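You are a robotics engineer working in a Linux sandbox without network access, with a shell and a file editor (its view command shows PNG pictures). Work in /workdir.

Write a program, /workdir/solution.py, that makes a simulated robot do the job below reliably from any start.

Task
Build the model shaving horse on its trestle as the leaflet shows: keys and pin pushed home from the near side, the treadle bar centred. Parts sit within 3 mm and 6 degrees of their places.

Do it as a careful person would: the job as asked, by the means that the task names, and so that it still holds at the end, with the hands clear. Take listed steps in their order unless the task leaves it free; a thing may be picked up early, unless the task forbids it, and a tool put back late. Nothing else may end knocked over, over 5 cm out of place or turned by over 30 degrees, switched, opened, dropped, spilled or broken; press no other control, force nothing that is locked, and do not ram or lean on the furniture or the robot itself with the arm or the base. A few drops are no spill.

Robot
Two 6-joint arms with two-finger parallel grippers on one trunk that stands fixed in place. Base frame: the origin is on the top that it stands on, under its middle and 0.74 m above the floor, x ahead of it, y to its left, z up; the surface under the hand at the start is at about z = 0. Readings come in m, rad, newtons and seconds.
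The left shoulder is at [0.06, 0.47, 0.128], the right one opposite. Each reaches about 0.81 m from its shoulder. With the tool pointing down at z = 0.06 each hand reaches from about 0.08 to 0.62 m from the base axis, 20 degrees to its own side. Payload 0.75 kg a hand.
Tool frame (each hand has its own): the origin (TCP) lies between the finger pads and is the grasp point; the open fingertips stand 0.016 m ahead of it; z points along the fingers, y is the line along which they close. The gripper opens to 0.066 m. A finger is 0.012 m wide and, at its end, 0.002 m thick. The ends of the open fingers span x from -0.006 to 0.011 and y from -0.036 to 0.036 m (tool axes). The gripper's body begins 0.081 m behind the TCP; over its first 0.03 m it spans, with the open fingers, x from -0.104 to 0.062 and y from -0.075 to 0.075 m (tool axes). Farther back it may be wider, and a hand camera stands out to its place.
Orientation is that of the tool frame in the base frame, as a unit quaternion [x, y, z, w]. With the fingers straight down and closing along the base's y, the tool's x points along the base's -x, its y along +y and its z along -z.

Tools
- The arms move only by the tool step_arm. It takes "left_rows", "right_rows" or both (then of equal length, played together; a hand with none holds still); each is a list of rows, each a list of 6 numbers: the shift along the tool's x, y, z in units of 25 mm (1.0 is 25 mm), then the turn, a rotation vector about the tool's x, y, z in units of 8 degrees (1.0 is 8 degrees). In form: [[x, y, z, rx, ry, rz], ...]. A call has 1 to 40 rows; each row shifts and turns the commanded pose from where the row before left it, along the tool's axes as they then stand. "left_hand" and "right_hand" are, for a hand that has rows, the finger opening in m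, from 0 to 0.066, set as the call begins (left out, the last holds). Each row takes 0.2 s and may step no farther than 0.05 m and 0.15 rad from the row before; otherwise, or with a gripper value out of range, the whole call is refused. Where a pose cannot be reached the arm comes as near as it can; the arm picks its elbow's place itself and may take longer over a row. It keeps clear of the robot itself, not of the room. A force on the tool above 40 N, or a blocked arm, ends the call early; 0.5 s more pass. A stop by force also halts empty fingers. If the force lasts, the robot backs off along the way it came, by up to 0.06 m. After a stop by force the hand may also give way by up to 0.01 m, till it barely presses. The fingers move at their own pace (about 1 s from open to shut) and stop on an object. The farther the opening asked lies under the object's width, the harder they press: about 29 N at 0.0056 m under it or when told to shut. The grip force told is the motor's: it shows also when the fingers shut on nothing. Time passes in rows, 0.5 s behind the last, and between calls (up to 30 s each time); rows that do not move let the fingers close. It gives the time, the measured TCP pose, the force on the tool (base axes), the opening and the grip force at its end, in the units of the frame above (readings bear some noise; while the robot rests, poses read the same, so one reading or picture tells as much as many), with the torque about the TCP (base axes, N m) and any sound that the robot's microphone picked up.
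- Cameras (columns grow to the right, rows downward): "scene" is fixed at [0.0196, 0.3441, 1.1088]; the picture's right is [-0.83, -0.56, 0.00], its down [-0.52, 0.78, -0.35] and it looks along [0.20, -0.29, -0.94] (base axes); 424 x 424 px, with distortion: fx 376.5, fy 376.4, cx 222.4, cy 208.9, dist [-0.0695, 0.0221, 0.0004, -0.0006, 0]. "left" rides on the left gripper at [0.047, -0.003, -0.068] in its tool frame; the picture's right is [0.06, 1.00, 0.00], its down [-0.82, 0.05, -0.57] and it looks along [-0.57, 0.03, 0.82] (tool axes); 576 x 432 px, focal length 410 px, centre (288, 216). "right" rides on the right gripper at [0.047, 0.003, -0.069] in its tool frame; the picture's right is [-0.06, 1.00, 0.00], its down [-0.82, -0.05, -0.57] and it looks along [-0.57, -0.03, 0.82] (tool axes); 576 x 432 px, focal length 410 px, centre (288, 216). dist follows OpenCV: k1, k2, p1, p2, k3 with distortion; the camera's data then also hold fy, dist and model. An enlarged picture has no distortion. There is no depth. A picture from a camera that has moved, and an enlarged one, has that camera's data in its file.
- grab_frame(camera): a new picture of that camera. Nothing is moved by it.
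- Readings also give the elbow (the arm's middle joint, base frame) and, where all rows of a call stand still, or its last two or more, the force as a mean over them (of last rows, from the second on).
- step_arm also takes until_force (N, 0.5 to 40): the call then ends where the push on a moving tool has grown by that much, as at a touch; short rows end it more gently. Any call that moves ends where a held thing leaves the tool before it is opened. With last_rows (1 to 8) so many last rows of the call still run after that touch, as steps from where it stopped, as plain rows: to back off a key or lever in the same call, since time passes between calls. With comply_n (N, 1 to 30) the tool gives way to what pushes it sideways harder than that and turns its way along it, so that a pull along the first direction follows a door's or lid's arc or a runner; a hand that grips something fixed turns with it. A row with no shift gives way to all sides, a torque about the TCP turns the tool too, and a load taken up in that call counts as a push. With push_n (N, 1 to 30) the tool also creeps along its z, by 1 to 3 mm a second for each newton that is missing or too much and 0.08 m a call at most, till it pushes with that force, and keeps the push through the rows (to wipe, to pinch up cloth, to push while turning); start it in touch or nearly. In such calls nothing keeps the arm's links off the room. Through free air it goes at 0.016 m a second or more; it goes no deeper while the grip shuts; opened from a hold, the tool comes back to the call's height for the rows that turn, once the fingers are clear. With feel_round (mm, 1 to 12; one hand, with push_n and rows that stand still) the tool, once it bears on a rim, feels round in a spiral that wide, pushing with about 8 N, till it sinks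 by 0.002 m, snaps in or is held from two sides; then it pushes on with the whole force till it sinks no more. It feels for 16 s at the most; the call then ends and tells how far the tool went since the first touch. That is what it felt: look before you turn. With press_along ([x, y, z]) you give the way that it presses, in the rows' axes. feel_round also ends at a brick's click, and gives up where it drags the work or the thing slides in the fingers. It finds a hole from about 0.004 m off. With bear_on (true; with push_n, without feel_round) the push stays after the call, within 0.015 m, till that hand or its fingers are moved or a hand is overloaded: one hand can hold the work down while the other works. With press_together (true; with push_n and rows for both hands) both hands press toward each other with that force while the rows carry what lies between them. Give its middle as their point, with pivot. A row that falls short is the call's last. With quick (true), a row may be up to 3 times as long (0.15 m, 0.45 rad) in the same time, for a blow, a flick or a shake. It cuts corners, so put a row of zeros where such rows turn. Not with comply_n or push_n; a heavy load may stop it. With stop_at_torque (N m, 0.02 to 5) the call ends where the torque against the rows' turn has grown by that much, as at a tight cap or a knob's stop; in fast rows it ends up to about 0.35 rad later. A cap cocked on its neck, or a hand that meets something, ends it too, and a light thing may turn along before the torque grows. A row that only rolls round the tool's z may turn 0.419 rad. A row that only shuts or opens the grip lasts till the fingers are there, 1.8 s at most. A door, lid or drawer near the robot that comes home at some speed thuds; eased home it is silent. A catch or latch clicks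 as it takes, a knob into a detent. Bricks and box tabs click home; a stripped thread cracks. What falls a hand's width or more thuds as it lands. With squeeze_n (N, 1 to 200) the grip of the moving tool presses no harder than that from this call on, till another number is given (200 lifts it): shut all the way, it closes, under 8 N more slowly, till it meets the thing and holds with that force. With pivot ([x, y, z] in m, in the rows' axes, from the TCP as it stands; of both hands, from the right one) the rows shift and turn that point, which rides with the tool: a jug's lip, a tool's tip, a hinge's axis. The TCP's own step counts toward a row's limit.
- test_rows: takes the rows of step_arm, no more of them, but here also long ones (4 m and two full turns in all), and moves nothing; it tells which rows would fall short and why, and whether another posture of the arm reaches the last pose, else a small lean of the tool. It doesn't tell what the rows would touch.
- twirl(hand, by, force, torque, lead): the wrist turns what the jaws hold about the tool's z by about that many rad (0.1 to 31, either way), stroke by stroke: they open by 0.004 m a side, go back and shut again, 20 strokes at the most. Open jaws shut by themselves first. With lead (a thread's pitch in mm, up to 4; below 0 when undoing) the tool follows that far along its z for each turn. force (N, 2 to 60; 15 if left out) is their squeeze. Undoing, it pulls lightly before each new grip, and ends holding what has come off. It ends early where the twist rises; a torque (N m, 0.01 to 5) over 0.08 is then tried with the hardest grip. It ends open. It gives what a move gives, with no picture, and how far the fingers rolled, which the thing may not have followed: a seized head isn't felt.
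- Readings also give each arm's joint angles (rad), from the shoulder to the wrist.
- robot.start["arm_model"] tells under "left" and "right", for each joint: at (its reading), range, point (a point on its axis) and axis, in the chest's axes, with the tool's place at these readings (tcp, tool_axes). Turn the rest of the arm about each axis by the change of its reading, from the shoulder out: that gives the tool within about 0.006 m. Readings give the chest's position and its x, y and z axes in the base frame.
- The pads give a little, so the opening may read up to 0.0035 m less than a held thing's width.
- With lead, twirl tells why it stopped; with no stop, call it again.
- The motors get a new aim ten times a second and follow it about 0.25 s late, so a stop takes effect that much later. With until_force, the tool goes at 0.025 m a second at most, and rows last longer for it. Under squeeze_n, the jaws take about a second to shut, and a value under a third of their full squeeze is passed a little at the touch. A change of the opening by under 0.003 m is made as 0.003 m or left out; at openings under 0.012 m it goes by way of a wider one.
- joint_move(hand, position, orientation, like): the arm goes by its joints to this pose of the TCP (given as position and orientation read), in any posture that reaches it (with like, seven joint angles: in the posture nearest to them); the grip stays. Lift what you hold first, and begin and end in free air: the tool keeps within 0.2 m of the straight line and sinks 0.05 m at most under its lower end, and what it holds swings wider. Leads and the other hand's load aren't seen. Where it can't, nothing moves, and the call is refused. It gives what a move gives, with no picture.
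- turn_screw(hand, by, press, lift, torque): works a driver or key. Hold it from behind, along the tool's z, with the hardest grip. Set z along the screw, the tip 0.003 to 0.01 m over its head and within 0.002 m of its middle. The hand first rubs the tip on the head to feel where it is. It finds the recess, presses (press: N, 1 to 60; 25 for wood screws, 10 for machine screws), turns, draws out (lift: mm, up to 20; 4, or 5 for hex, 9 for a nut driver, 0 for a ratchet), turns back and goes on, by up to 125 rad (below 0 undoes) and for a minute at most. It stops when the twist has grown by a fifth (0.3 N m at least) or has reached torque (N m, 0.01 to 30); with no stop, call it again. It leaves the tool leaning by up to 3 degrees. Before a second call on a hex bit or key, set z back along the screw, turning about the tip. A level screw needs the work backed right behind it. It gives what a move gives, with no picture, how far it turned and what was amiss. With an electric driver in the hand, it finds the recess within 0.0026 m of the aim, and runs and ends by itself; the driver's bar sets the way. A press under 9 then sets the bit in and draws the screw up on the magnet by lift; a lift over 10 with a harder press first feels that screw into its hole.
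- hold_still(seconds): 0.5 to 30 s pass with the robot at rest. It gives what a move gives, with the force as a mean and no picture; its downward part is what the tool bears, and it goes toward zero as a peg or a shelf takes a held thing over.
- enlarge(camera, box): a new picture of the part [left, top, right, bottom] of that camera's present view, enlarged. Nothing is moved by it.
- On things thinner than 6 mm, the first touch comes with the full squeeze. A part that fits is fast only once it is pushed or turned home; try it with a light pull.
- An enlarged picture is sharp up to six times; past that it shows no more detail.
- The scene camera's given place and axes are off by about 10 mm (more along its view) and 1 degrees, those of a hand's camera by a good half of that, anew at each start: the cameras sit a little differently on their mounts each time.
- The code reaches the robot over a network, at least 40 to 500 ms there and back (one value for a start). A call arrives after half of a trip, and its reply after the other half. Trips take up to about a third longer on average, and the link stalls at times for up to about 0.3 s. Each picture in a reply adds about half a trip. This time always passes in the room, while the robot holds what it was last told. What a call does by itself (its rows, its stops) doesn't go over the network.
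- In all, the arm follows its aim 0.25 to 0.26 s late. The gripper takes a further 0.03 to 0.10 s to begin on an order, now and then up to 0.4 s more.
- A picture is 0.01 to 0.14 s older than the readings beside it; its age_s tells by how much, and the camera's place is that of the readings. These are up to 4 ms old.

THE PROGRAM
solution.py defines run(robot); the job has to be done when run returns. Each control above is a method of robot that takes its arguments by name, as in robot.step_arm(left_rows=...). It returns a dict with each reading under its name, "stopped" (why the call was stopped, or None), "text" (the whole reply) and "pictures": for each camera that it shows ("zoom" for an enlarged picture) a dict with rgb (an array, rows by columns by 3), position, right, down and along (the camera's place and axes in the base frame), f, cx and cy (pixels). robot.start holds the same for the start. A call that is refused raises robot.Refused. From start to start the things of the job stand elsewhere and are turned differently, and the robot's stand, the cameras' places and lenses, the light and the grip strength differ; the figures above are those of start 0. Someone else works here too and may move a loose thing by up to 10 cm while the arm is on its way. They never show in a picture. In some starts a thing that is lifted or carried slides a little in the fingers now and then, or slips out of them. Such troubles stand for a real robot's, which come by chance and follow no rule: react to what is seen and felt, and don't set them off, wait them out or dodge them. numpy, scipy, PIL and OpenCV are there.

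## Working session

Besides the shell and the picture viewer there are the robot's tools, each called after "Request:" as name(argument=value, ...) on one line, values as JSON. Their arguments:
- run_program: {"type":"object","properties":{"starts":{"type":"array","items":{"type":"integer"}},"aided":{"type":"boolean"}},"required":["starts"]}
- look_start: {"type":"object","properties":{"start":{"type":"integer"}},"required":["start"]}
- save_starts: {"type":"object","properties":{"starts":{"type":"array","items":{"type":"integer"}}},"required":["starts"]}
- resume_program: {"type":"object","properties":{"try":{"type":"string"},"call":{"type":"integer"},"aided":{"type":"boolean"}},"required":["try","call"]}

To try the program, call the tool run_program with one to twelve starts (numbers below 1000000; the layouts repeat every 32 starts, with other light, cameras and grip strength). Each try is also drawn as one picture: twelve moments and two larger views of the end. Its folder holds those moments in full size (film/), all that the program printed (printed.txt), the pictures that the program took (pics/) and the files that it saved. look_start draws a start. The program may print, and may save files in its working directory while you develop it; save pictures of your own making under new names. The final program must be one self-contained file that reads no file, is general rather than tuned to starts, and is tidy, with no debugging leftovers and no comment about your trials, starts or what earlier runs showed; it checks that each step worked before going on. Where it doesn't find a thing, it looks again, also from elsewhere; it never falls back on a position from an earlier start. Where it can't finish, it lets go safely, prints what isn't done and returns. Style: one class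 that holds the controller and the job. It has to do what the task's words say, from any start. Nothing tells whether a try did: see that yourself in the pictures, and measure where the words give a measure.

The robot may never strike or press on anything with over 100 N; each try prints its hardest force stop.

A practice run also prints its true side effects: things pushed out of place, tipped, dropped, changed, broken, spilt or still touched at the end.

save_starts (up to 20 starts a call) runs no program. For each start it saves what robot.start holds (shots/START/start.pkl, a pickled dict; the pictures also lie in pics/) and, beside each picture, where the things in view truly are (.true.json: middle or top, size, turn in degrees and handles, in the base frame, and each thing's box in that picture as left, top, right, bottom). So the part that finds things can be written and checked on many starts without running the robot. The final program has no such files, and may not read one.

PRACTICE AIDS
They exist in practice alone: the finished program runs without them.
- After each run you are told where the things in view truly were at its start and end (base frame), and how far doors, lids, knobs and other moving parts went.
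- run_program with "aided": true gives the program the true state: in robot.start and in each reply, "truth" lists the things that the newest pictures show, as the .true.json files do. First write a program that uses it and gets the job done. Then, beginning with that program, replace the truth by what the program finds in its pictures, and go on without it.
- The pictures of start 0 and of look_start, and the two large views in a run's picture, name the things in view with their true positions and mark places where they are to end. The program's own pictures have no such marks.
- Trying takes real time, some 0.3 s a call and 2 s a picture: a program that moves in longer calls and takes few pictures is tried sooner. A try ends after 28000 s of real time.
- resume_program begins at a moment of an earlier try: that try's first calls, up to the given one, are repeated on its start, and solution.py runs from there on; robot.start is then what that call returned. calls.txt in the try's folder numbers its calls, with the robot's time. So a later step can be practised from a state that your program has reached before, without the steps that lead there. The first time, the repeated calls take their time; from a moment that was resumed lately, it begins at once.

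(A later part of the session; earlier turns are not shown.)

```bash
mkdir -p /workdir/dev; cd /workdir; cat > dev/lib0.py <<'E'
import numpy as np, pickle, os
from scipy.spatial.transform import Rotation as Rot
CAM={'left':(np.array([0.047,-0.003,-0.068]),np.array([[0.06,1,0],[-0.82,0.05,-0.57],[-0.57,0.03,0.82]]).T),
     'right':(np.array([0.047,0.003,-0.069]),np.array([[-0.06,1,0],[-0.82,-0.05,-0.57],[-0.57,-0.03,0.82]]).T)}
def toolR(yaw,pitch=0):
    # yaw (deg): heading that the camera looks toward; pitch: fingers lean toward the heading
    R0=np.diag([-1.,1,-1])
    return Rot.from_euler('z',yaw,degrees=True).as_matrix()@Rot.from_euler('y',-pitch,degrees=True).as_matrix()@R0
class Ex:
    def __init__(s,robot):
        s.r=robot; s.log=open('log.txt','w'); s.shots=[]; s.last=robot.start
    def p(s,*a): print(*a,file=s.log); s.log.flush()
    def jm(s,h,p,R):
        try:
            s.last=s.r.joint_move(hand=h,position=[float(x) for x in p],orientation=[float(x) for x in Rot.from_matrix(R).as_quat()])
            s.p('jm',h,np.round(p,3),s.last[h+'_position'],s.last[h+'_joint angles'],s.last['stopped']); return True
        except s.r.Refused as e:
            s.p('refused',h,np.round(p,3),e); return False
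    def shot(s,h,name,box=None):
        r=s.r.grab_frame(camera=h) if box is None else s.r.enlarge(camera=h,box=box)
        pic=list(r['pictures'].values())[0]
        s.shots.append(dict(name=name,cam=h,pic=pic,truth=r.get('truth'),read={k:v for k,v in s.last.items() if k not in('pictures','text','truth')}))
        from PIL import Image
        Image.fromarray(pic['rgb']).save(f'my_{name}.png')
        return pic
    def view(s,h,name,tgt,yaw,pitch,dist,zoom=None,up=0.0):
        R=toolR(yaw,pitch); cp,cR=CAM[h]
        d=R@(cR[:,2]-up*cR[:,1]); d/=np.linalg.norm(d)
        p=np.array(tgt)-d*dist-R@cp+[0,0,0.007]
        cur=np.array(s.last[h+'_position'])
        if not s.jm(h,p,R): return
        pic=s.shot(h,name)
        if zoom:
            cy=216-410*up
            s.shot(h,name+'z',[int(288-288/zoom),int(max(0,cy-216/zoom)),int(288+288/zoom),int(max(0,cy-216/zoom)+432/zoom)])
    def save(s): pickle.dump(s.shots,open('shots.pkl','wb'))
E
cat > dev/mont.py <<'E'
import sys
from PIL import Image, ImageDraw
import os
cols=int(sys.argv[1]); fs=sys.argv[2:]
ims=[Image.open(f).convert('RGB') for f in fs]
w=max(i.width for i in ims); h=max(i.height for i in ims)
W=Image.new('RGB',(w*cols,h*((len(ims)+cols-1)//cols)))
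for k,i in enumerate(ims):
    W.paste(i,((k%cols)*w,(k//cols)*h)); ImageDraw.Draw(W).text(((k%cols)*w+3,(k//cols)*h+3),os.path.basename(fs[k]),fill=(255,0,255))
W.save('/tmp/m.png')
E
cat > solution.py <<'E'
import sys; sys.path.insert(0,'/workdir/dev')
from lib0 import *
def run(robot):
    e=Ex(robot)
    robot.step_arm(left_rows=[[0,0,-1,0,0,0]]*2,right_rows=[[0,0,-1,0,0,0]]*2)
    for nm,t in [('rest',[0.358,-0.30,0.015]),('key',[0.216,-0.321,0.005]),('seat',[0.477,-0.322,0.014])]:
        e.view('right',nm+'0',t,0,-30,0.2,1.6 if nm!='key' else 4)
        e.view('right',nm+'1',t,70,0,0.2,1.6 if nm!='key' else 4)
    e.jm('right',[0.25,-0.3,0.3],toolR(0))
    e.jm('left',[0.25,0.3,0.3],toolR(0))
    e.view('left','bridge0',[0.312,0.423,0.02],0,-30,0.22,1.3)
    e.view('left','bridge1',[0.312,0.423,0.02],0,10,0.2,1.3)
    e.view('left','pad',[0.153,0.305,0.015],-60,0,0.2,2)
    e.jm('left',[0.25,0.3,0.3],toolR(0))
    e.view('left','lever0',[0.454,0.3,0.16],0,25,0.22,2.5)
    e.view('left','lever1',[0.454,0.3,0.05],0,20,0.22,1.5)
    e.jm('left',[0.25,0.4,0.3],toolR(0))
    e.view('left','riser0',[0.539,0.449,0.045],0,10,0.2,2)
    e.view('left','riser1',[0.539,0.449,0.045],29,20,0.2,2)
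    e.jm('left',[0.3,0.3,0.33],toolR(0))
    e.view('left','head0',[0.513,0.114,0.02],-30,-10,0.25,3)
    e.view('left','tres0',[0.31,0.12,0.11],0,-25,0.22,1.3)
    e.view('left','tres1',[0.31,0.12,0.07],0,20,0.25,1.2)
    e.save()
E
```

```text
(no output)
```

Request:
run_program(starts=[9], aided=true)

```text
start 9: the program ran to its end; ended at 61 s after 52 calls; force stops 0; side effects: none; picture: runs/006_start9/film.png
truly, at the start (base frame, m): model trestle middle [0.327, 0.025, 0.064], turned -81.0 degrees; cherry riser middle [0.629, 0.429, 0.045], turned -128.0 degrees; cherry riser middle [0.539, 0.449, 0.045], turned -151.0 degrees; slotted bridge middle [0.312, 0.423, 0.01], turned -94.0 degrees; maple lever middle [0.454, 0.3, 0.105], turned -81.0 degrees; walnut horse head middle [0.513, 0.114, 0.011], turned 147.0 degrees; brass pivot pin middle [0.358, -0.251, 0.016], turned -92.0 degrees; walnut treadle bar middle [0.359, -0.294, 0.016], turned -92.0 degrees; tapered walnut key middle [0.216, -0.321, 0.005], turned -149.0 degrees; tapered walnut key middle [0.389, -0.426, 0.005], turned -164.0 degrees; tapered walnut key middle [0.243, -0.397, 0.005], turned 56.0 degrees; cherry seat board middle [0.477, -0.322, 0.007], turned 168.0 degrees; green leather seat pad middle [0.153, 0.305, 0.008], turned 5.0 degrees; pin rest middle [0.358, -0.336, 0.007], turned -92.0 degrees; slotted block middle [0.445, 0.359, 0.012], turned -81.0 degrees; leaflet middle [0.641, -0.179, 0.133], turned -87.0 degrees
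truly, at the end (base frame, m): model trestle middle [0.327, 0.025, 0.064], turned -81.0 degrees; cherry riser middle [0.629, 0.429, 0.045], turned -128.0 degrees; cherry riser middle [0.539, 0.449, 0.045], turned -151.0 degrees; slotted bridge middle [0.312, 0.423, 0.01], turned -94.0 degrees; maple lever middle [0.455, 0.293, 0.105], turned -81.0 degrees; walnut horse head middle [0.513, 0.114, 0.011], turned 147.0 degrees; brass pivot pin middle [0.358, -0.251, 0.016], turned -92.0 degrees; walnut treadle bar middle [0.359, -0.294, 0.016], turned -92.0 degrees; tapered walnut key middle [0.216, -0.321, 0.005], turned -149.0 degrees; tapered walnut key middle [0.389, -0.426, 0.005], turned -164.0 degrees; tapered walnut key middle [0.243, -0.397, 0.005], turned 56.0 degrees; cherry seat board middle [0.477, -0.322, 0.007], turned 168.0 degrees; green leather seat pad middle [0.153, 0.305, 0.008], turned 5.0 degrees; pin rest middle [0.358, -0.336, 0.007], turned -92.0 degrees; slotted block middle [0.445, 0.359, 0.012], turned -81.0 degrees; tan card box inner wall middle [0.127, -0.612, 0.002], turned to -0.0 degrees (shut 90.0, open 0.0)
truly, parts that move: tan card box left front ear turns from 90 (shut) to 0 (open) degrees: -0 at the start, -0 to -0 on the way, -0 at the end; tan card box inner wall turns from 90 (shut) to 0 (open) degrees: -0 at the start, -0 to -0 on the way, -0 at the end; tan card box wall top turns from 90 (shut) to 0 (open) degrees: -0 at the start, -0 to -0 on the way, -0 at the end
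```

```bash
cd /workdir; d=$(ls -d runs/* | tail -1); cat $d/log.txt; python3 dev/mont.py 3 $d/my_*z.png
```

```text
jm right [ 0.347 -0.297  0.138] [0.3478, -0.2967, 0.1258] [0.424, 0.311, 0.0, 1.6, 0.202, 1.749, 0.41] None
jm right [ 0.332 -0.362  0.117] [0.3318, -0.3607, 0.11] [0.38, -0.112, 0.0, 2.107, 0.003, 1.178, -0.841] None
jm right [ 0.205 -0.318  0.128] [0.2083, -0.3184, 0.1242] [0.552, -0.113, 0.0, 2.155, 0.262, 1.566, 0.483] None
jm right [ 0.19  -0.383  0.107] [0.1901, -0.3834, 0.1052] [0.586, -0.6, 0.0, 2.525, 0.002, 1.239, -0.627] None
jm right [ 0.466 -0.319  0.137] [0.4642, -0.3189, 0.1315] [0.293, 0.656, 0.0, 1.004, 0.154, 1.998, 0.318] None
jm right [ 0.451 -0.384  0.116] [0.4499, -0.3825, 0.1016] [0.22, 0.232, 0.0, 1.696, 0.002, 1.257, -0.998] None
jm right [ 0.25 -0.3   0.3 ] [0.2534, -0.2984, 0.2897] [0.726, -0.288, 0.0, 1.67, 0.0, 1.799, 0.724] None
jm left [0.25 0.3  0.3 ] [0.2524, 0.2962, 0.2945] [0.735, -0.291, 0.0, 1.655, 0.0, 1.805, 0.73] None
jm left [0.3   0.419 0.164] [0.3006, 0.419, 0.1649] [0.155, -0.005, 0.0, 1.881, 0.068, 1.782, 0.148] None
jm left [0.229 0.42  0.11 ] [0.2294, 0.42, 0.1078] [0.353, -0.658, 0.0, 2.557, -0.065, 1.1, 0.379] None
jm left [0.117 0.362 0.118] [0.1723, 0.3752, 0.1116] [0.738, -0.717, 0.0, 2.566, -0.03, 1.241, 0.173] stopped (left hand): the arm was blocked (upper arm on something outside); the commanded pose is now the measured one
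jm left [0.25 0.3  0.3 ] [0.2483, 0.3013, 0.296] [0.73, -0.321, 0.0, 1.676, 0.003, 1.798, 0.721] None
jm left [0.335 0.296 0.236] [0.3352, 0.2958, 0.2322] [0.735, -0.319, 0.0, 1.946, -0.3, 1.218, 0.801] None
jm left [0.342 0.296 0.136] [0.3417, 0.2961, 0.1378] [0.686, -0.209, 0.0, 2.149, -0.272, 0.949, 0.813] None
jm left [0.25 0.4  0.3 ] [0.2526, 0.3989, 0.2912] [0.36, -0.464, 0.0, 1.806, -0.005, 1.829, 0.36] None
jm left [0.456 0.446 0.135] [0.4553, 0.4448, 0.1353] [0.068, 0.061, 0.0, 1.82, -0.01, 1.096, 0.073] None
jm left [0.457 0.4   0.119] [0.4566, 0.4007, 0.118] [0.29, 0.061, 0.0, 1.911, -0.295, 0.951, 0.941] None
jm left [0.3  0.3  0.33] [0.3051, 0.2978, 0.317] [0.614, -0.131, 0.0, 1.421, -0.002, 1.895, 0.62] None
jm left [0.45  0.145 0.179] [0.45, 0.1467, 0.1722] [0.681, 0.771, 0.0, 0.574, 0.03, 1.986, 0.175] None
jm left [0.286 0.116 0.252] [0.2924, 0.1128, 0.2342] [0.846, 0.459, 0.0, 0.967, 0.354, 2.021, 0.96] None
refused left [0.173 0.115 0.173] it found no way there; nothing moved
```

View /tmp/m.png

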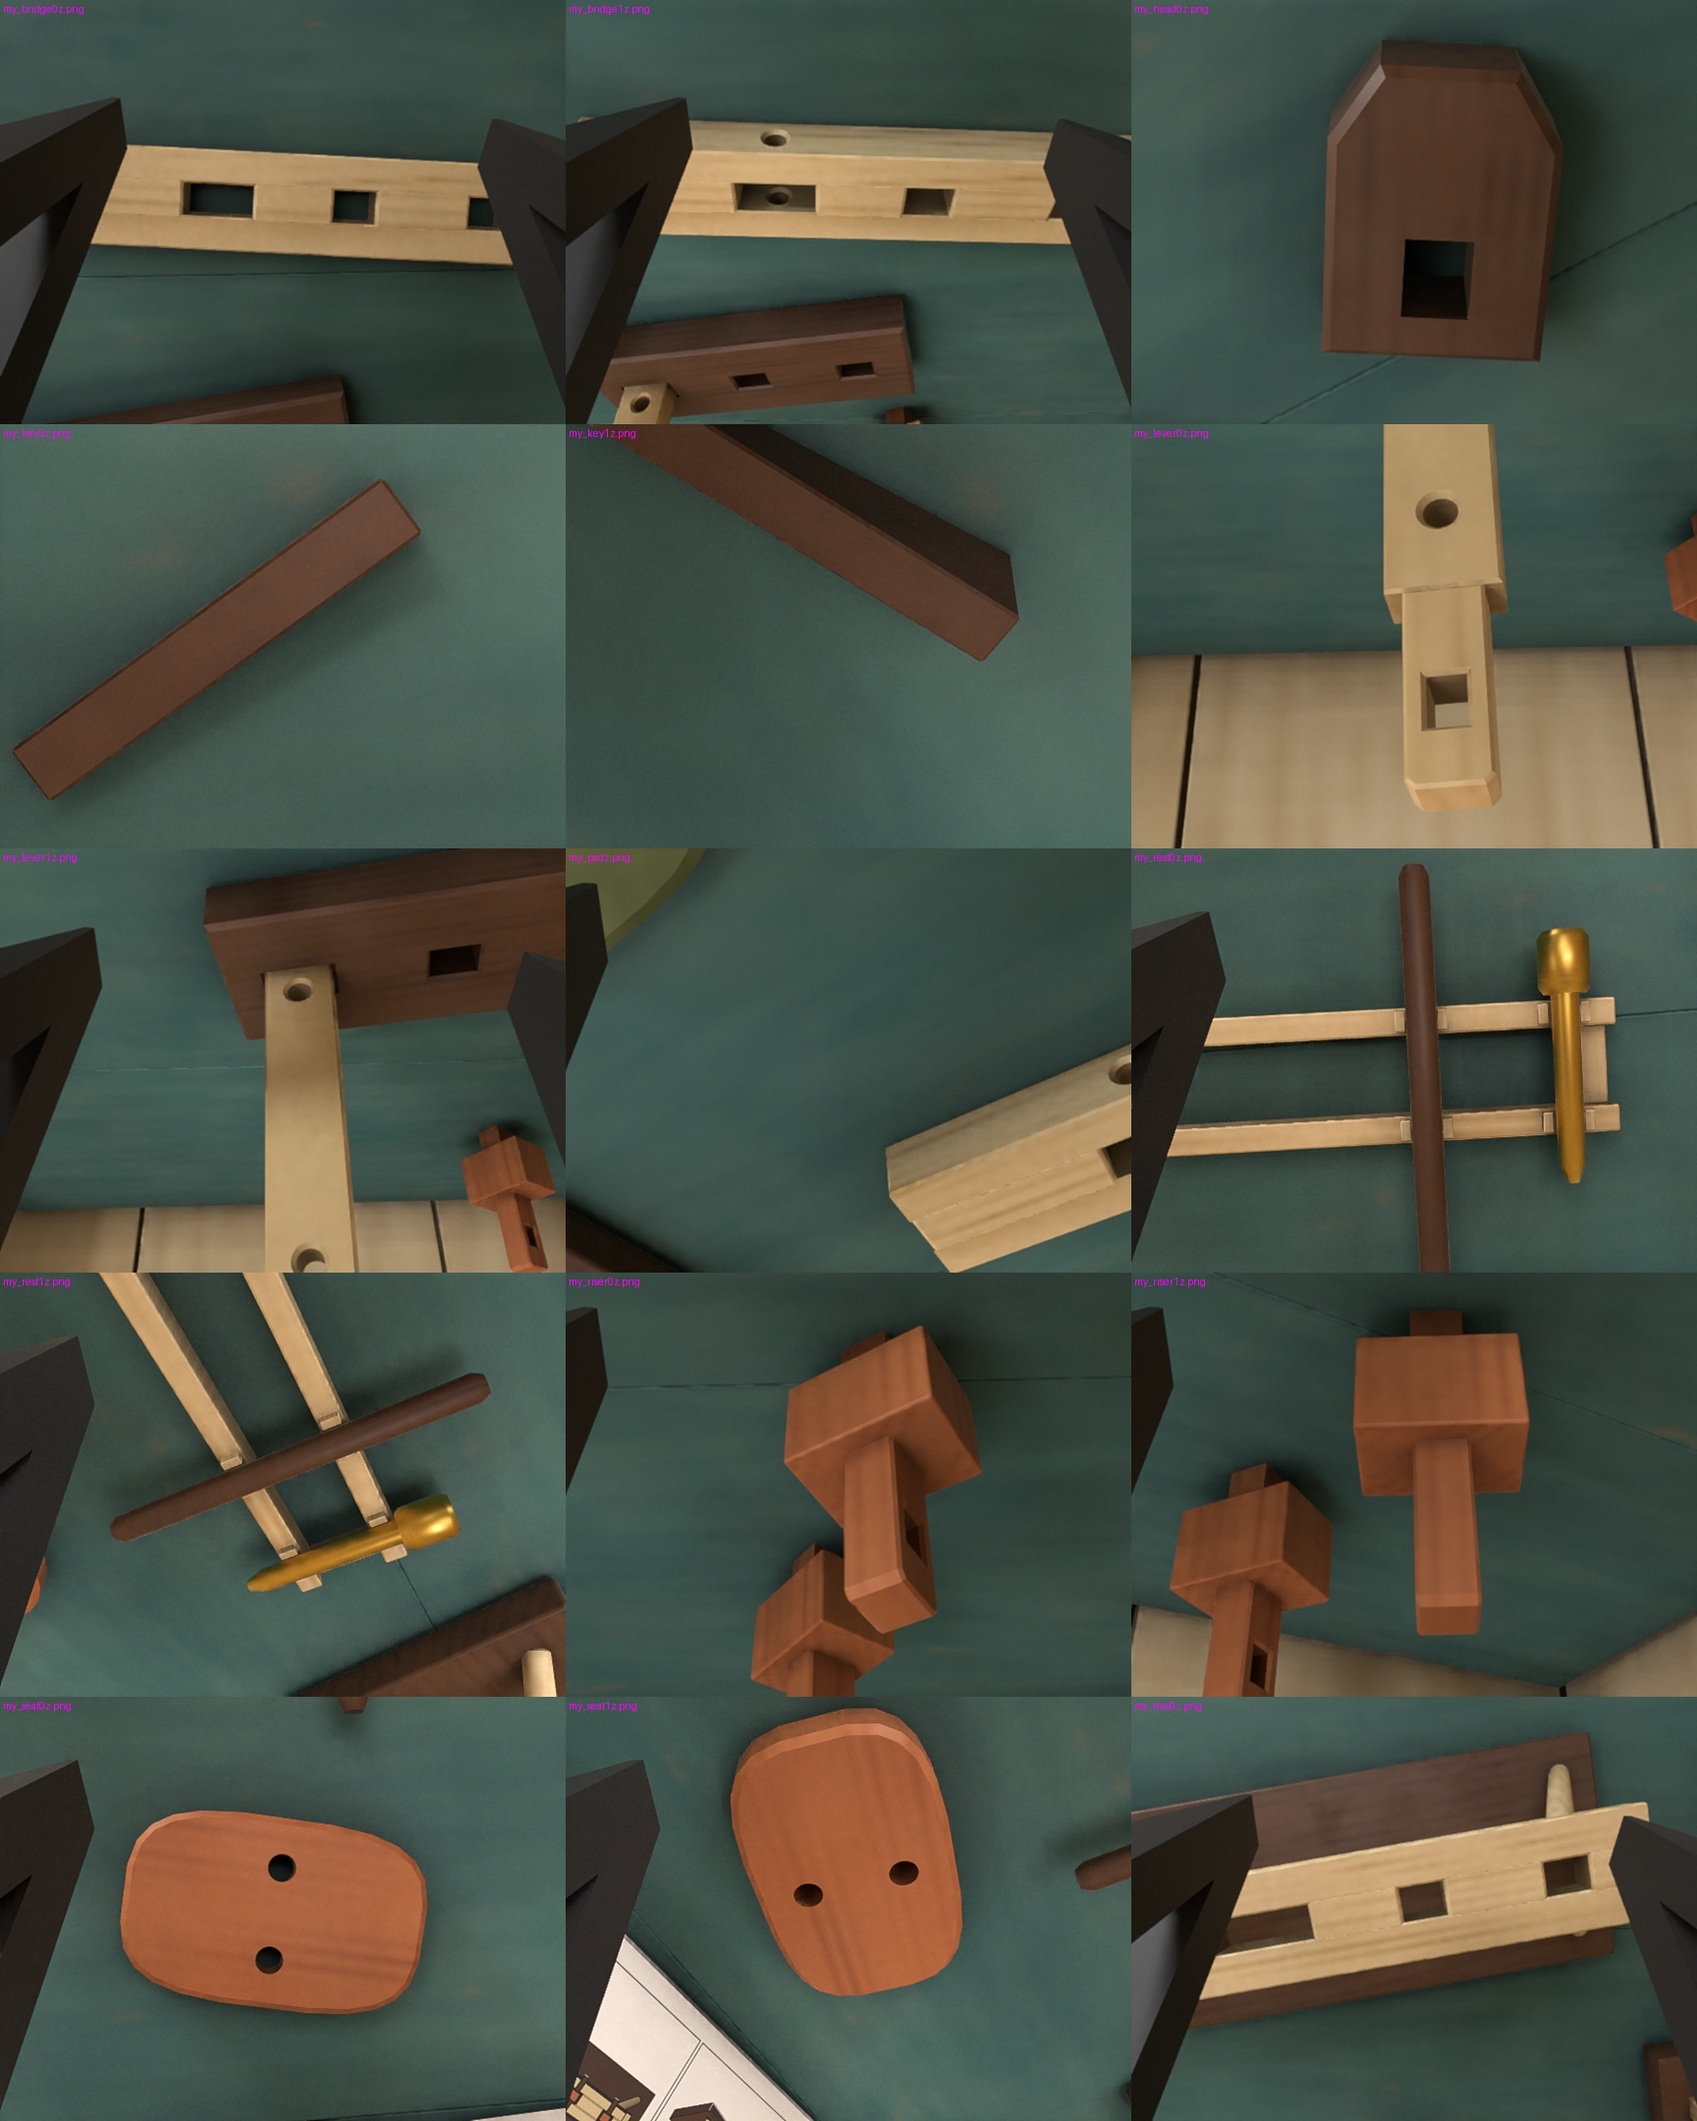

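```bash
cd /workdir; cat > solution.py <<'E'
import sys; sys.path.insert(0,'/workdir/dev')
from lib0 import *
def run(robot):
    e=Ex(robot)
    robot.step_arm(left_rows=[[0,0,-1,0,0,0]]*2,right_rows=[[0,0,-1,0,0,0]]*2)
    e.jm('left',[0.3,0.3,0.33],toolR(0))
    # leaflet
    e.jm('right',[0.36,-0.18,0.26],toolR(0,10))
    e.shot('right','leaf')
    e.shot('right','leafa',[288,0,576,216]); e.shot('right','leafb',[144,0,432,216]); e.shot('right','leafc',[0,0,288,216])
    e.view('right','tresA',[0.345,-0.10,0.11],0,-20,0.22,2.2,up=0.15)
    e.view('right','tresB',[0.345,-0.10,0.07],50,15,0.25,1.3,up=0.15)
    e.view('right','tresC',[0.33,0.0,0.06],70,5,0.3,1.3,up=0.15)
    e.jm('right',[0.25,-0.3,0.3],toolR(0))
    e.view('right','key0',[0.243,-0.397,0.005],0,10,0.15,2.5,up=0.2)
    e.view('right','key1',[0.389,-0.426,0.005],16,25,0.15,2.5,up=0.2)
    e.view('right','pin',[0.358,-0.251,0.016],88,10,0.15,2,up=0.2)
    e.jm('right',[0.25,-0.3,0.3],toolR(0))
    e.view('left','tresD',[0.31,0.12,0.06],-50,15,0.25,1.2,up=0.15)
    e.view('left','tresE',[0.315,0.10,0.11],-81,-20,0.22,1.5,up=0.15)
    e.jm('left',[0.25,0.25,0.3],toolR(0))
    e.view('left','pad0',[0.153,0.305,0.015],-85,-30,0.2,2,up=0.2)
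    e.view('left','pad1',[0.153,0.305,0.015],-170,-10,0.2,2,up=0.2)
    e.jm('left',[0.25,0.4,0.33],toolR(0))
    e.jm('left',[0.5,0.45,0.3],toolR(0))
    e.view('left','riser0',[0.629,0.429,0.05],-38,15,0.16,1.6,up=0.15)
    e.jm('left',[0.5,0.45,0.3],toolR(0))
    e.save()
E
```

```text
(no output)
```

Request:
run_program(starts=[9], aided=true)

```text
start 9: the program ran to its end; ended at 54 s after 44 calls; force stops 0; side effects: none; picture: runs/007_start9/film.png
truly, at the start (base frame, m): model trestle middle [0.327, 0.025, 0.064], turned -81.0 degrees; cherry riser middle [0.629, 0.429, 0.045], turned -128.0 degrees; cherry riser middle [0.539, 0.449, 0.045], turned -151.0 degrees; slotted bridge middle [0.312, 0.423, 0.01], turned -94.0 degrees; maple lever middle [0.454, 0.3, 0.105], turned -81.0 degrees; walnut horse head middle [0.513, 0.114, 0.011], turned 147.0 degrees; brass pivot pin middle [0.358, -0.251, 0.016], turned -92.0 degrees; walnut treadle bar middle [0.359, -0.294, 0.016], turned -92.0 degrees; tapered walnut key middle [0.216, -0.321, 0.005], turned -149.0 degrees; tapered walnut key middle [0.389, -0.426, 0.005], turned -164.0 degrees; tapered walnut key middle [0.243, -0.397, 0.005], turned 56.0 degrees; cherry seat board middle [0.477, -0.322, 0.007], turned 168.0 degrees; green leather seat pad middle [0.153, 0.305, 0.008], turned 5.0 degrees; pin rest middle [0.358, -0.336, 0.007], turned -92.0 degrees; slotted block middle [0.445, 0.359, 0.012], turned -81.0 degrees; leaflet middle [0.641, -0.179, 0.133], turned -87.0 degrees
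truly, at the end (base frame, m): model trestle middle [0.327, 0.025, 0.064], turned -81.0 degrees; cherry riser middle [0.629, 0.429, 0.045], turned -128.0 degrees; cherry riser middle [0.539, 0.449, 0.045], turned -151.0 degrees; slotted bridge middle [0.312, 0.423, 0.01], turned -94.0 degrees; maple lever middle [0.454, 0.3, 0.105], turned -81.0 degrees; walnut horse head middle [0.513, 0.114, 0.011], turned 147.0 degrees; brass pivot pin middle [0.358, -0.251, 0.016], turned -92.0 degrees; walnut treadle bar middle [0.359, -0.294, 0.016], turned -92.0 degrees; tapered walnut key middle [0.216, -0.321, 0.005], turned -149.0 degrees; tapered walnut key middle [0.389, -0.426, 0.005], turned -164.0 degrees; tapered walnut key middle [0.243, -0.397, 0.005], turned 56.0 degrees; cherry seat board middle [0.477, -0.322, 0.007], turned 168.0 degrees; green leather seat pad middle [0.153, 0.305, 0.008], turned 5.0 degrees; slotted block middle [0.445, 0.359, 0.012], turned -81.0 degrees; pin rest middle [0.358, -0.336, 0.007], turned -92.0 degrees; tan card box inner wall middle [0.127, -0.612, 0.002], turned to -0.0 degrees (shut 90.0, open 0.0)
truly, parts that move: tan card box inner wall turns from 90 (shut) to 0 (open) degrees: -0 at the start, -0 to -0 on the way, -0 at the end; tan card box wall top turns from 90 (shut) to 0 (open) degrees: -0 at the start, -0 to -0 on the way, -0 at the end; tan card box left front ear turns from 90 (shut) to 0 (open) degrees: -0 at the start, -0 to -0 on the way, -0 at the end
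```

```bash
cd /workdir; d=$(ls -d runs/* | tail -1); grep -v None $d/log.txt; python3 dev/mont.py 3 $d/my_*z.png $d/my_leaf?.png
```

```text
refused left [0.313 0.103 0.256] it found no way there; nothing moved
```

View /tmp/m.png

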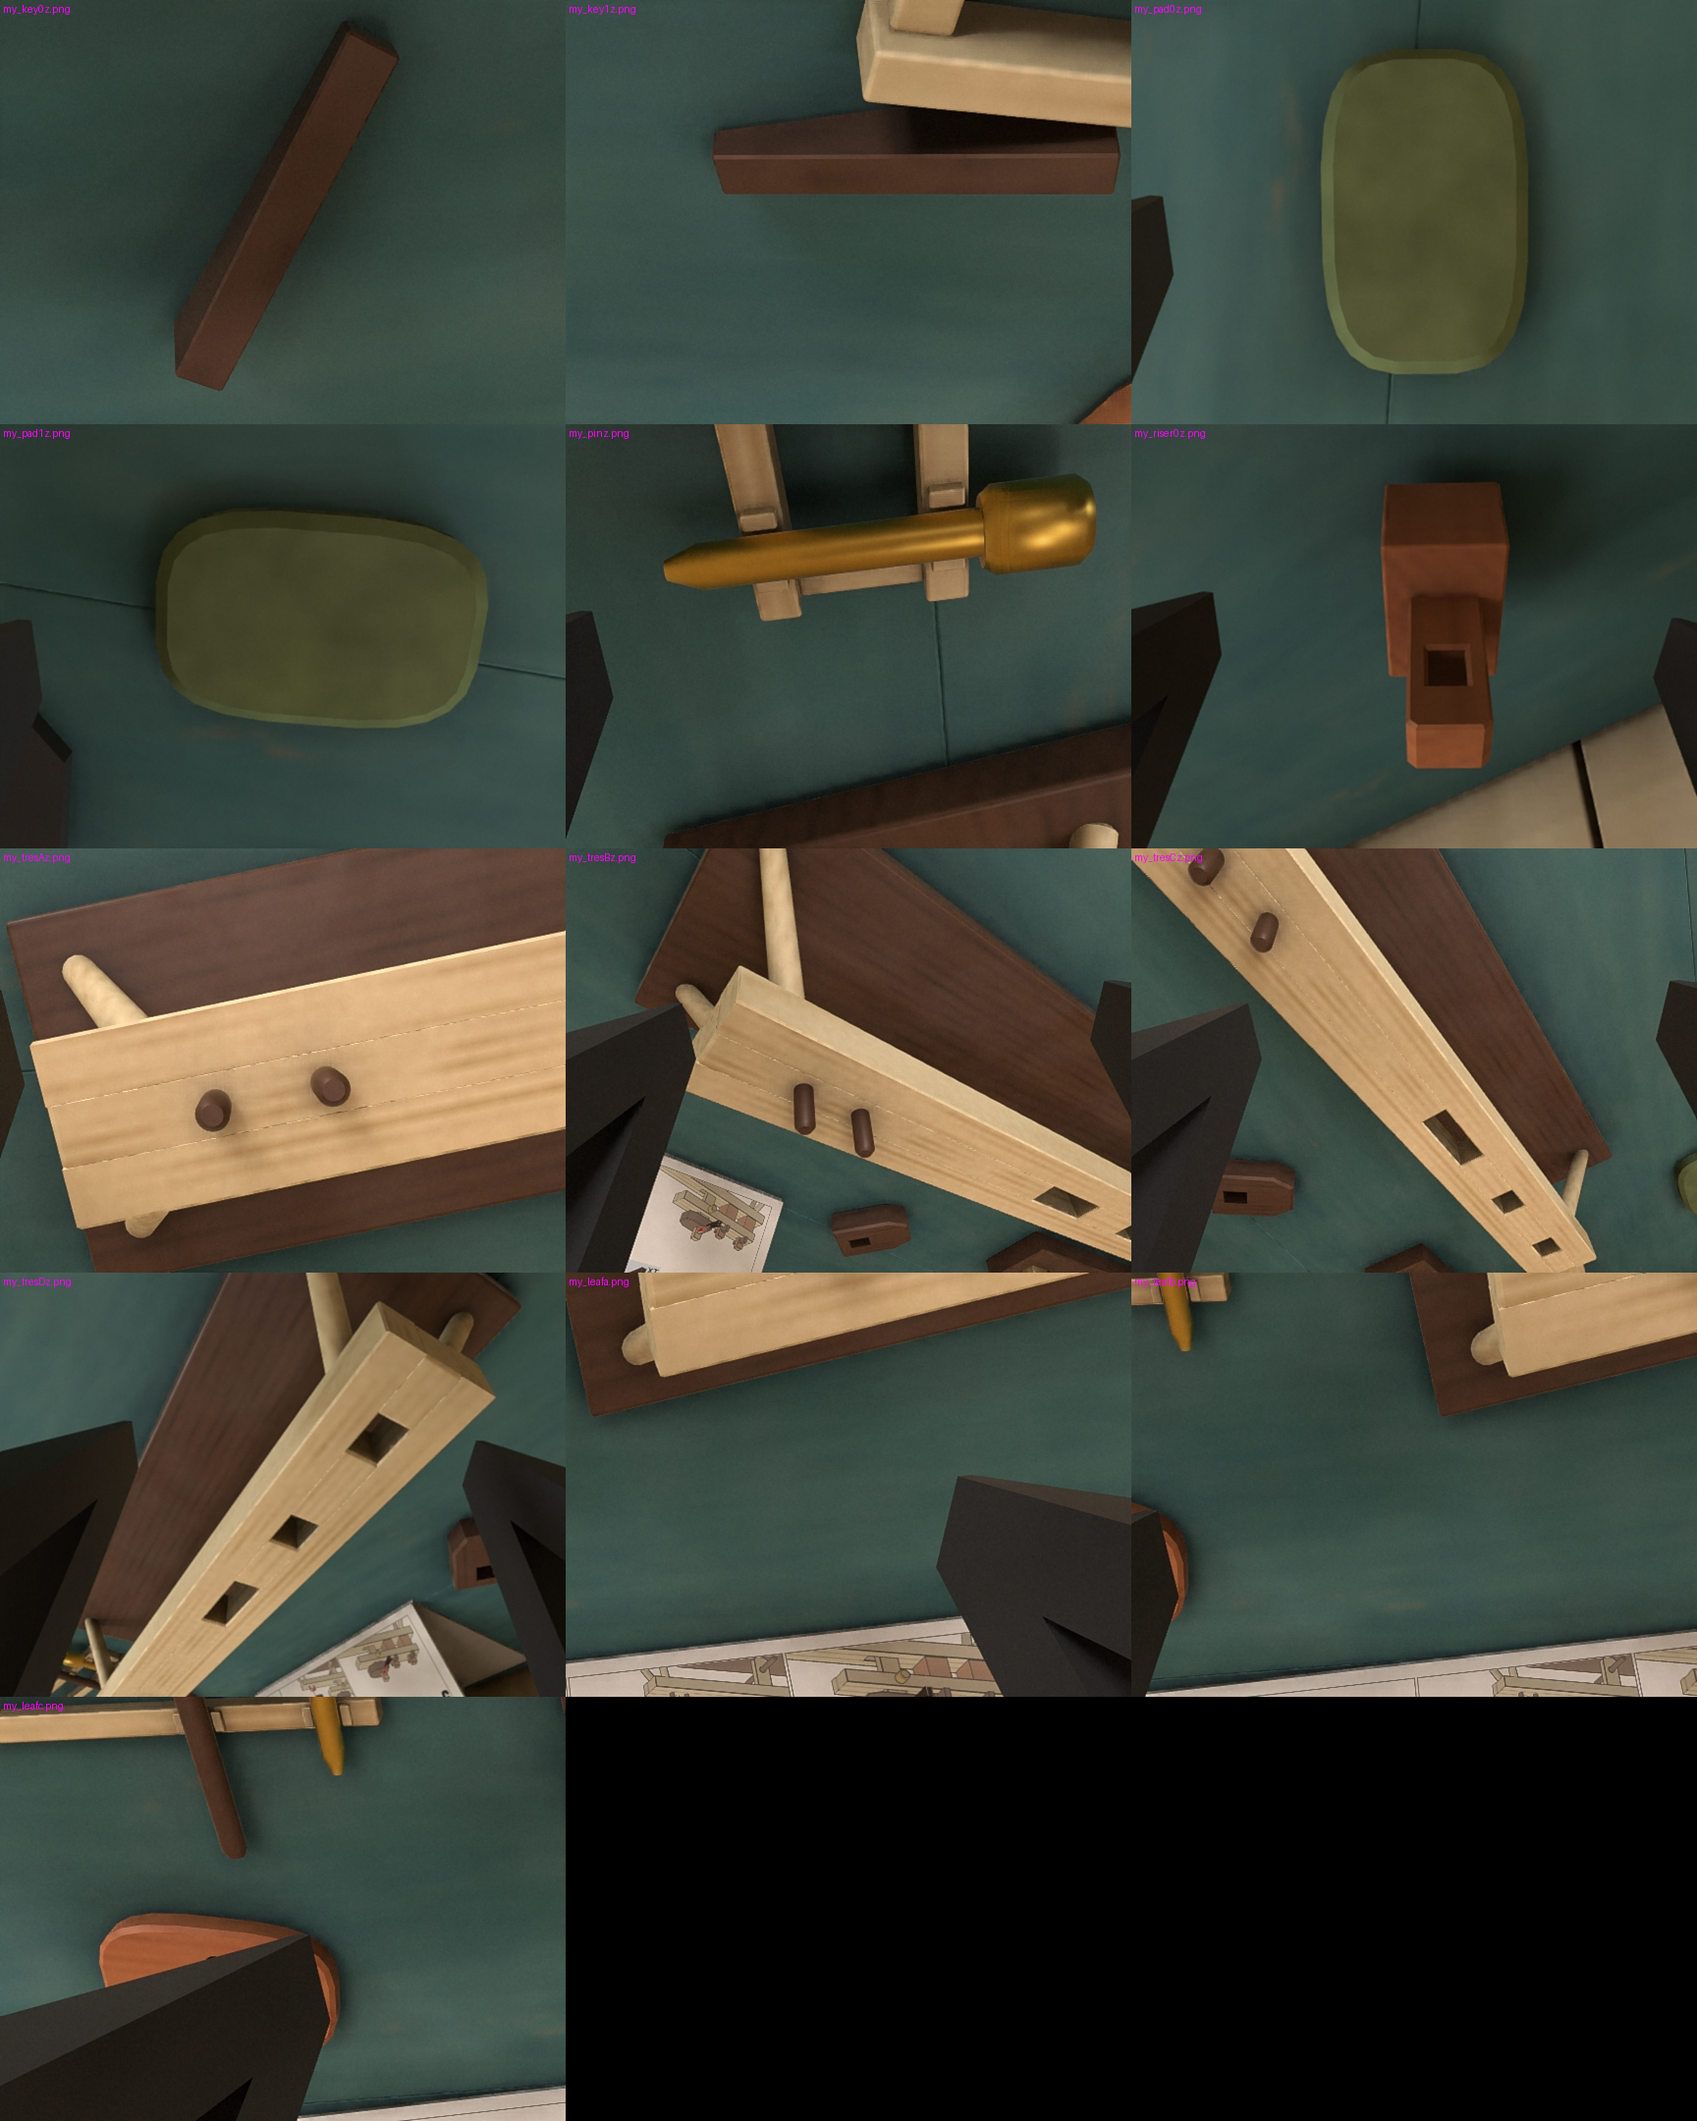

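```bash
cd /workdir
python3 - <<'E'
import pickle,numpy as np,json
np.set_printoptions(precision=4,suppress=True,linewidth=200)
from scipy.spatial.transform import Rotation as Rot
for s in range(32):
    S=pickle.load(open(f'/workdir/shots/{s}/start.pkl','rb'))
    P=S['pictures']
    o=[]
    for h in('left','right'):
        R=Rot.from_quat(S[h+'_orientation']).as_matrix()
        o.append((R.T@(P[h]['position']-S[h+'_position'])).round(4)); o.append(R.T@P[h]['along']); o.append((P[h]['f'],P[h]['cx'],'dist' in P[h]))
    if s<8: print(s,*o,P['scene']['position'],P['scene']['f'],S['chest position'],S['arm_model']['left']['point'][1])
    t=json.load(open(f'/workdir/shots/{s}/pics/000_scene.true.json'))['things']
    odd=[(x['name'],x['centre'],x['yaw'],x['tilt']) for x in t if 'yaw' in x and ((x['tilt'] not in(0,5,90)) or ('riser' in x['name'] and x['tilt']) or ('key' in x['name'] and x['tilt']!=5) or (x['name'].split()[-1] in('head','board','pad','bridge','lever') and (x['tilt'] or (x['foot_top_z'][0]>0.002 and 'lever' not in x['name']))))]
    if odd: print('   odd',s,odd)
    if s>28: print(s,' | '.join(f"{x['name'].split()[-1]} {x['centre'][0]:.2f},{x['centre'][1]:.2f},{x['centre'][2]:.3f},{x['yaw']:.0f}" for x in t if 'yaw' in x))
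S=pickle.load(open(f'/workdir/shots/0/start.pkl','rb'))
for s in range(4):
  S=pickle.load(open(f'/workdir/shots/{s}/start.pkl','rb'))
  for h in('left','right'):
    m=S['arm_model'][h]; p=np.array(m['point']); print(h,np.linalg.norm(p[3]-p[1]),np.linalg.norm(p[5]-p[3]),np.linalg.norm(np.array(m['tcp'])-p[5]))
E
```

```text
0 [ 0.0472 -0.0018 -0.0691] [-0.574   0.0345  0.8182] (410.3, 288.0, False) [ 0.0463  0.0012 -0.0683] [-0.5736 -0.035   0.8183] (410.3, 288.0, False) [0.0196 0.3441 1.1088] 376.5 [0.0002, 0.0001, 0.1281] [0.06, 0.47, 0.0]
1 [ 0.0458 -0.0023 -0.0695] [-0.5739  0.0337  0.8182] (410.3, 288.0, False) [ 0.0486  0.0013 -0.0683] [-0.5739 -0.0366  0.8181] (410.3, 288.0, False) [-0.2358 -0.9221  1.5524] 543.8 [0.0, 0.0001, 0.128] [0.06, 0.47, 0.0]
2 [ 0.0479 -0.004  -0.0694] [-0.5739  0.0336  0.8183] (410.3, 288.0, False) [ 0.0464  0.0051 -0.0685] [-0.5731 -0.0375  0.8186] (410.3, 288.0, False) [-0.3711 -1.2812  1.0695] 543.8 [0.0, -0.0001, 0.1279] [0.06, 0.47, 0.0]
3 [ 0.0461 -0.0021 -0.0692] [-0.5727  0.0349  0.819 ] (410.3, 288.0, False) [ 0.048   0.0015 -0.0685] [-0.5739 -0.0343  0.8181] (410.3, 288.0, False) [-0.0959 -0.0262  1.1529] 386.0 [0.0001, 0.0001, 0.1279] [0.06, 0.47, 0.0]
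4 [ 0.0459 -0.0029 -0.0693] [-0.5734  0.034   0.8186] (410.3, 288.0, False) [ 0.0486  0.0025 -0.0684] [-0.5749 -0.0354  0.8175] (410.3, 288.0, False) [-0.0729  0.001   0.6532] 206.0 [-0.0, 0.0001, 0.128] [0.06, 0.47, 0.0]
   odd 4 [('cherry riser', [0.65, 0.325, 0.015], -148.0, 90)]
5 [ 0.0464 -0.0019 -0.069 ] [-0.5749  0.0343  0.8174] (410.3, 288.0, False) [ 0.0462  0.0012 -0.0659] [-0.5755 -0.0353  0.817 ] (410.3, 288.0, False) [-0.3062 -0.8724  1.5604] 543.8 [-0.0, -0.0, 0.128] [0.06, 0.47, 0.0]
6 [ 0.048  -0.0032 -0.069 ] [-0.5746  0.0345  0.8177] (410.3, 288.0, False) [ 0.0479  0.0033 -0.0672] [-0.5737 -0.035   0.8183] (410.3, 288.0, False) [-0.013  -0.7874  1.2045] 540.1 [-0.0, -0.0, 0.128] [0.06, 0.47, 0.0]
7 [ 0.0461 -0.0042 -0.0695] [-0.5724  0.0344  0.8193] (410.3, 288.0, False) [ 0.0485  0.0045 -0.0686] [-0.5731 -0.0343  0.8188] (410.3, 288.0, False) [ 0.0202 -0.0799  1.1794] 347.2 [0.0001, -0.0002, 0.1281] [0.06, 0.47, 0.0]
   odd 18 [('tapered walnut key', [0.376, -0.368, 0.015], 75.0, 16)]
   odd 19 [('cherry riser', [0.643, 0.406, 0.015], -35.0, 90)]
   odd 25 [('cherry riser', [0.272, 0.353, 0.025], 1.0, 67)]
   odd 27 [('tapered walnut key', [0.268, -0.379, 0.017], 53.0, 8)]
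   odd 29 [('tapered walnut key', [0.357, -0.343, 0.015], 109.0, 18)]
29 trestle 0.33,0.03,0.064,-96 | riser 0.15,0.36,0.045,90 | riser 0.54,0.45,0.045,-16 | bridge 0.31,0.39,0.010,-110 | lever 0.45,0.31,0.105,-90 | head 0.45,-0.26,0.011,115 | pin 0.33,-0.22,0.016,-90 | bar 0.33,-0.26,0.016,-90 | key 0.16,-0.29,0.005,5 | key 0.36,-0.34,0.015,109 | key 0.25,-0.32,0.005,152 | board 0.47,-0.38,0.007,52 | pad 0.14,0.08,0.008,54 | rest 0.33,-0.30,0.007,-90 | carton 0.32,-0.66,0.010,-86
30 trestle 0.31,-0.03,0.064,-88 | riser 0.46,0.19,0.045,-161 | riser 0.53,0.22,0.045,-60 | bridge 0.27,0.36,0.010,-97 | lever 0.38,0.31,0.105,-83 | head 0.04,-0.11,0.011,74 | pin 0.28,-0.27,0.016,-90 | bar 0.28,-0.31,0.016,-90 | key 0.39,-0.34,0.005,-18 | key 0.22,-0.38,0.005,13 | key 0.29,-0.51,0.005,-128 | board 0.45,-0.52,0.007,148 | pad 0.13,0.18,0.008,-169 | rest 0.28,-0.35,0.007,-90 | leaflet 0.57,-0.21,0.133,-86 | block 0.38,0.37,0.012,-83
31 trestle 0.42,0.04,0.064,79 | riser 0.22,0.33,0.045,49 | riser 0.57,0.27,0.045,39 | bridge 0.33,0.41,0.010,-82 | lever 0.44,0.30,0.105,-83 | head 0.40,-0.26,0.011,-159 | pin 0.20,-0.11,0.016,-88 | bar 0.20,-0.15,0.016,-88 | key 0.20,-0.19,0.017,-88 | key 0.45,-0.47,0.005,61 | board 0.44,-0.36,0.007,-89 | pad 0.26,0.04,0.008,8 | rest 0.20,-0.19,0.007,-88 | block 0.43,0.36,0.012,-83 | leaflet 0.65,-0.17,0.133,-90
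left 0.30590513235315286 0.30003128170242516 0.19970851258772124
right 0.30583229064309086 0.3000155329312134 0.1997174504143291
left 0.30593167537867016 0.2999632310800775 0.19971725013127936
right 0.30584118427706886 0.3000132330414777 0.19971935309328437
left 0.30586482308366225 0.3000040333062207 0.19971827657978625
right 0.3059046420046613 0.3000601439711712 0.199814664126535
left 0.3058577120165519 0.2999824328189903 0.19971594828656022
right 0.30589006195036805 0.29992849147755196 0.19981281240200793
```

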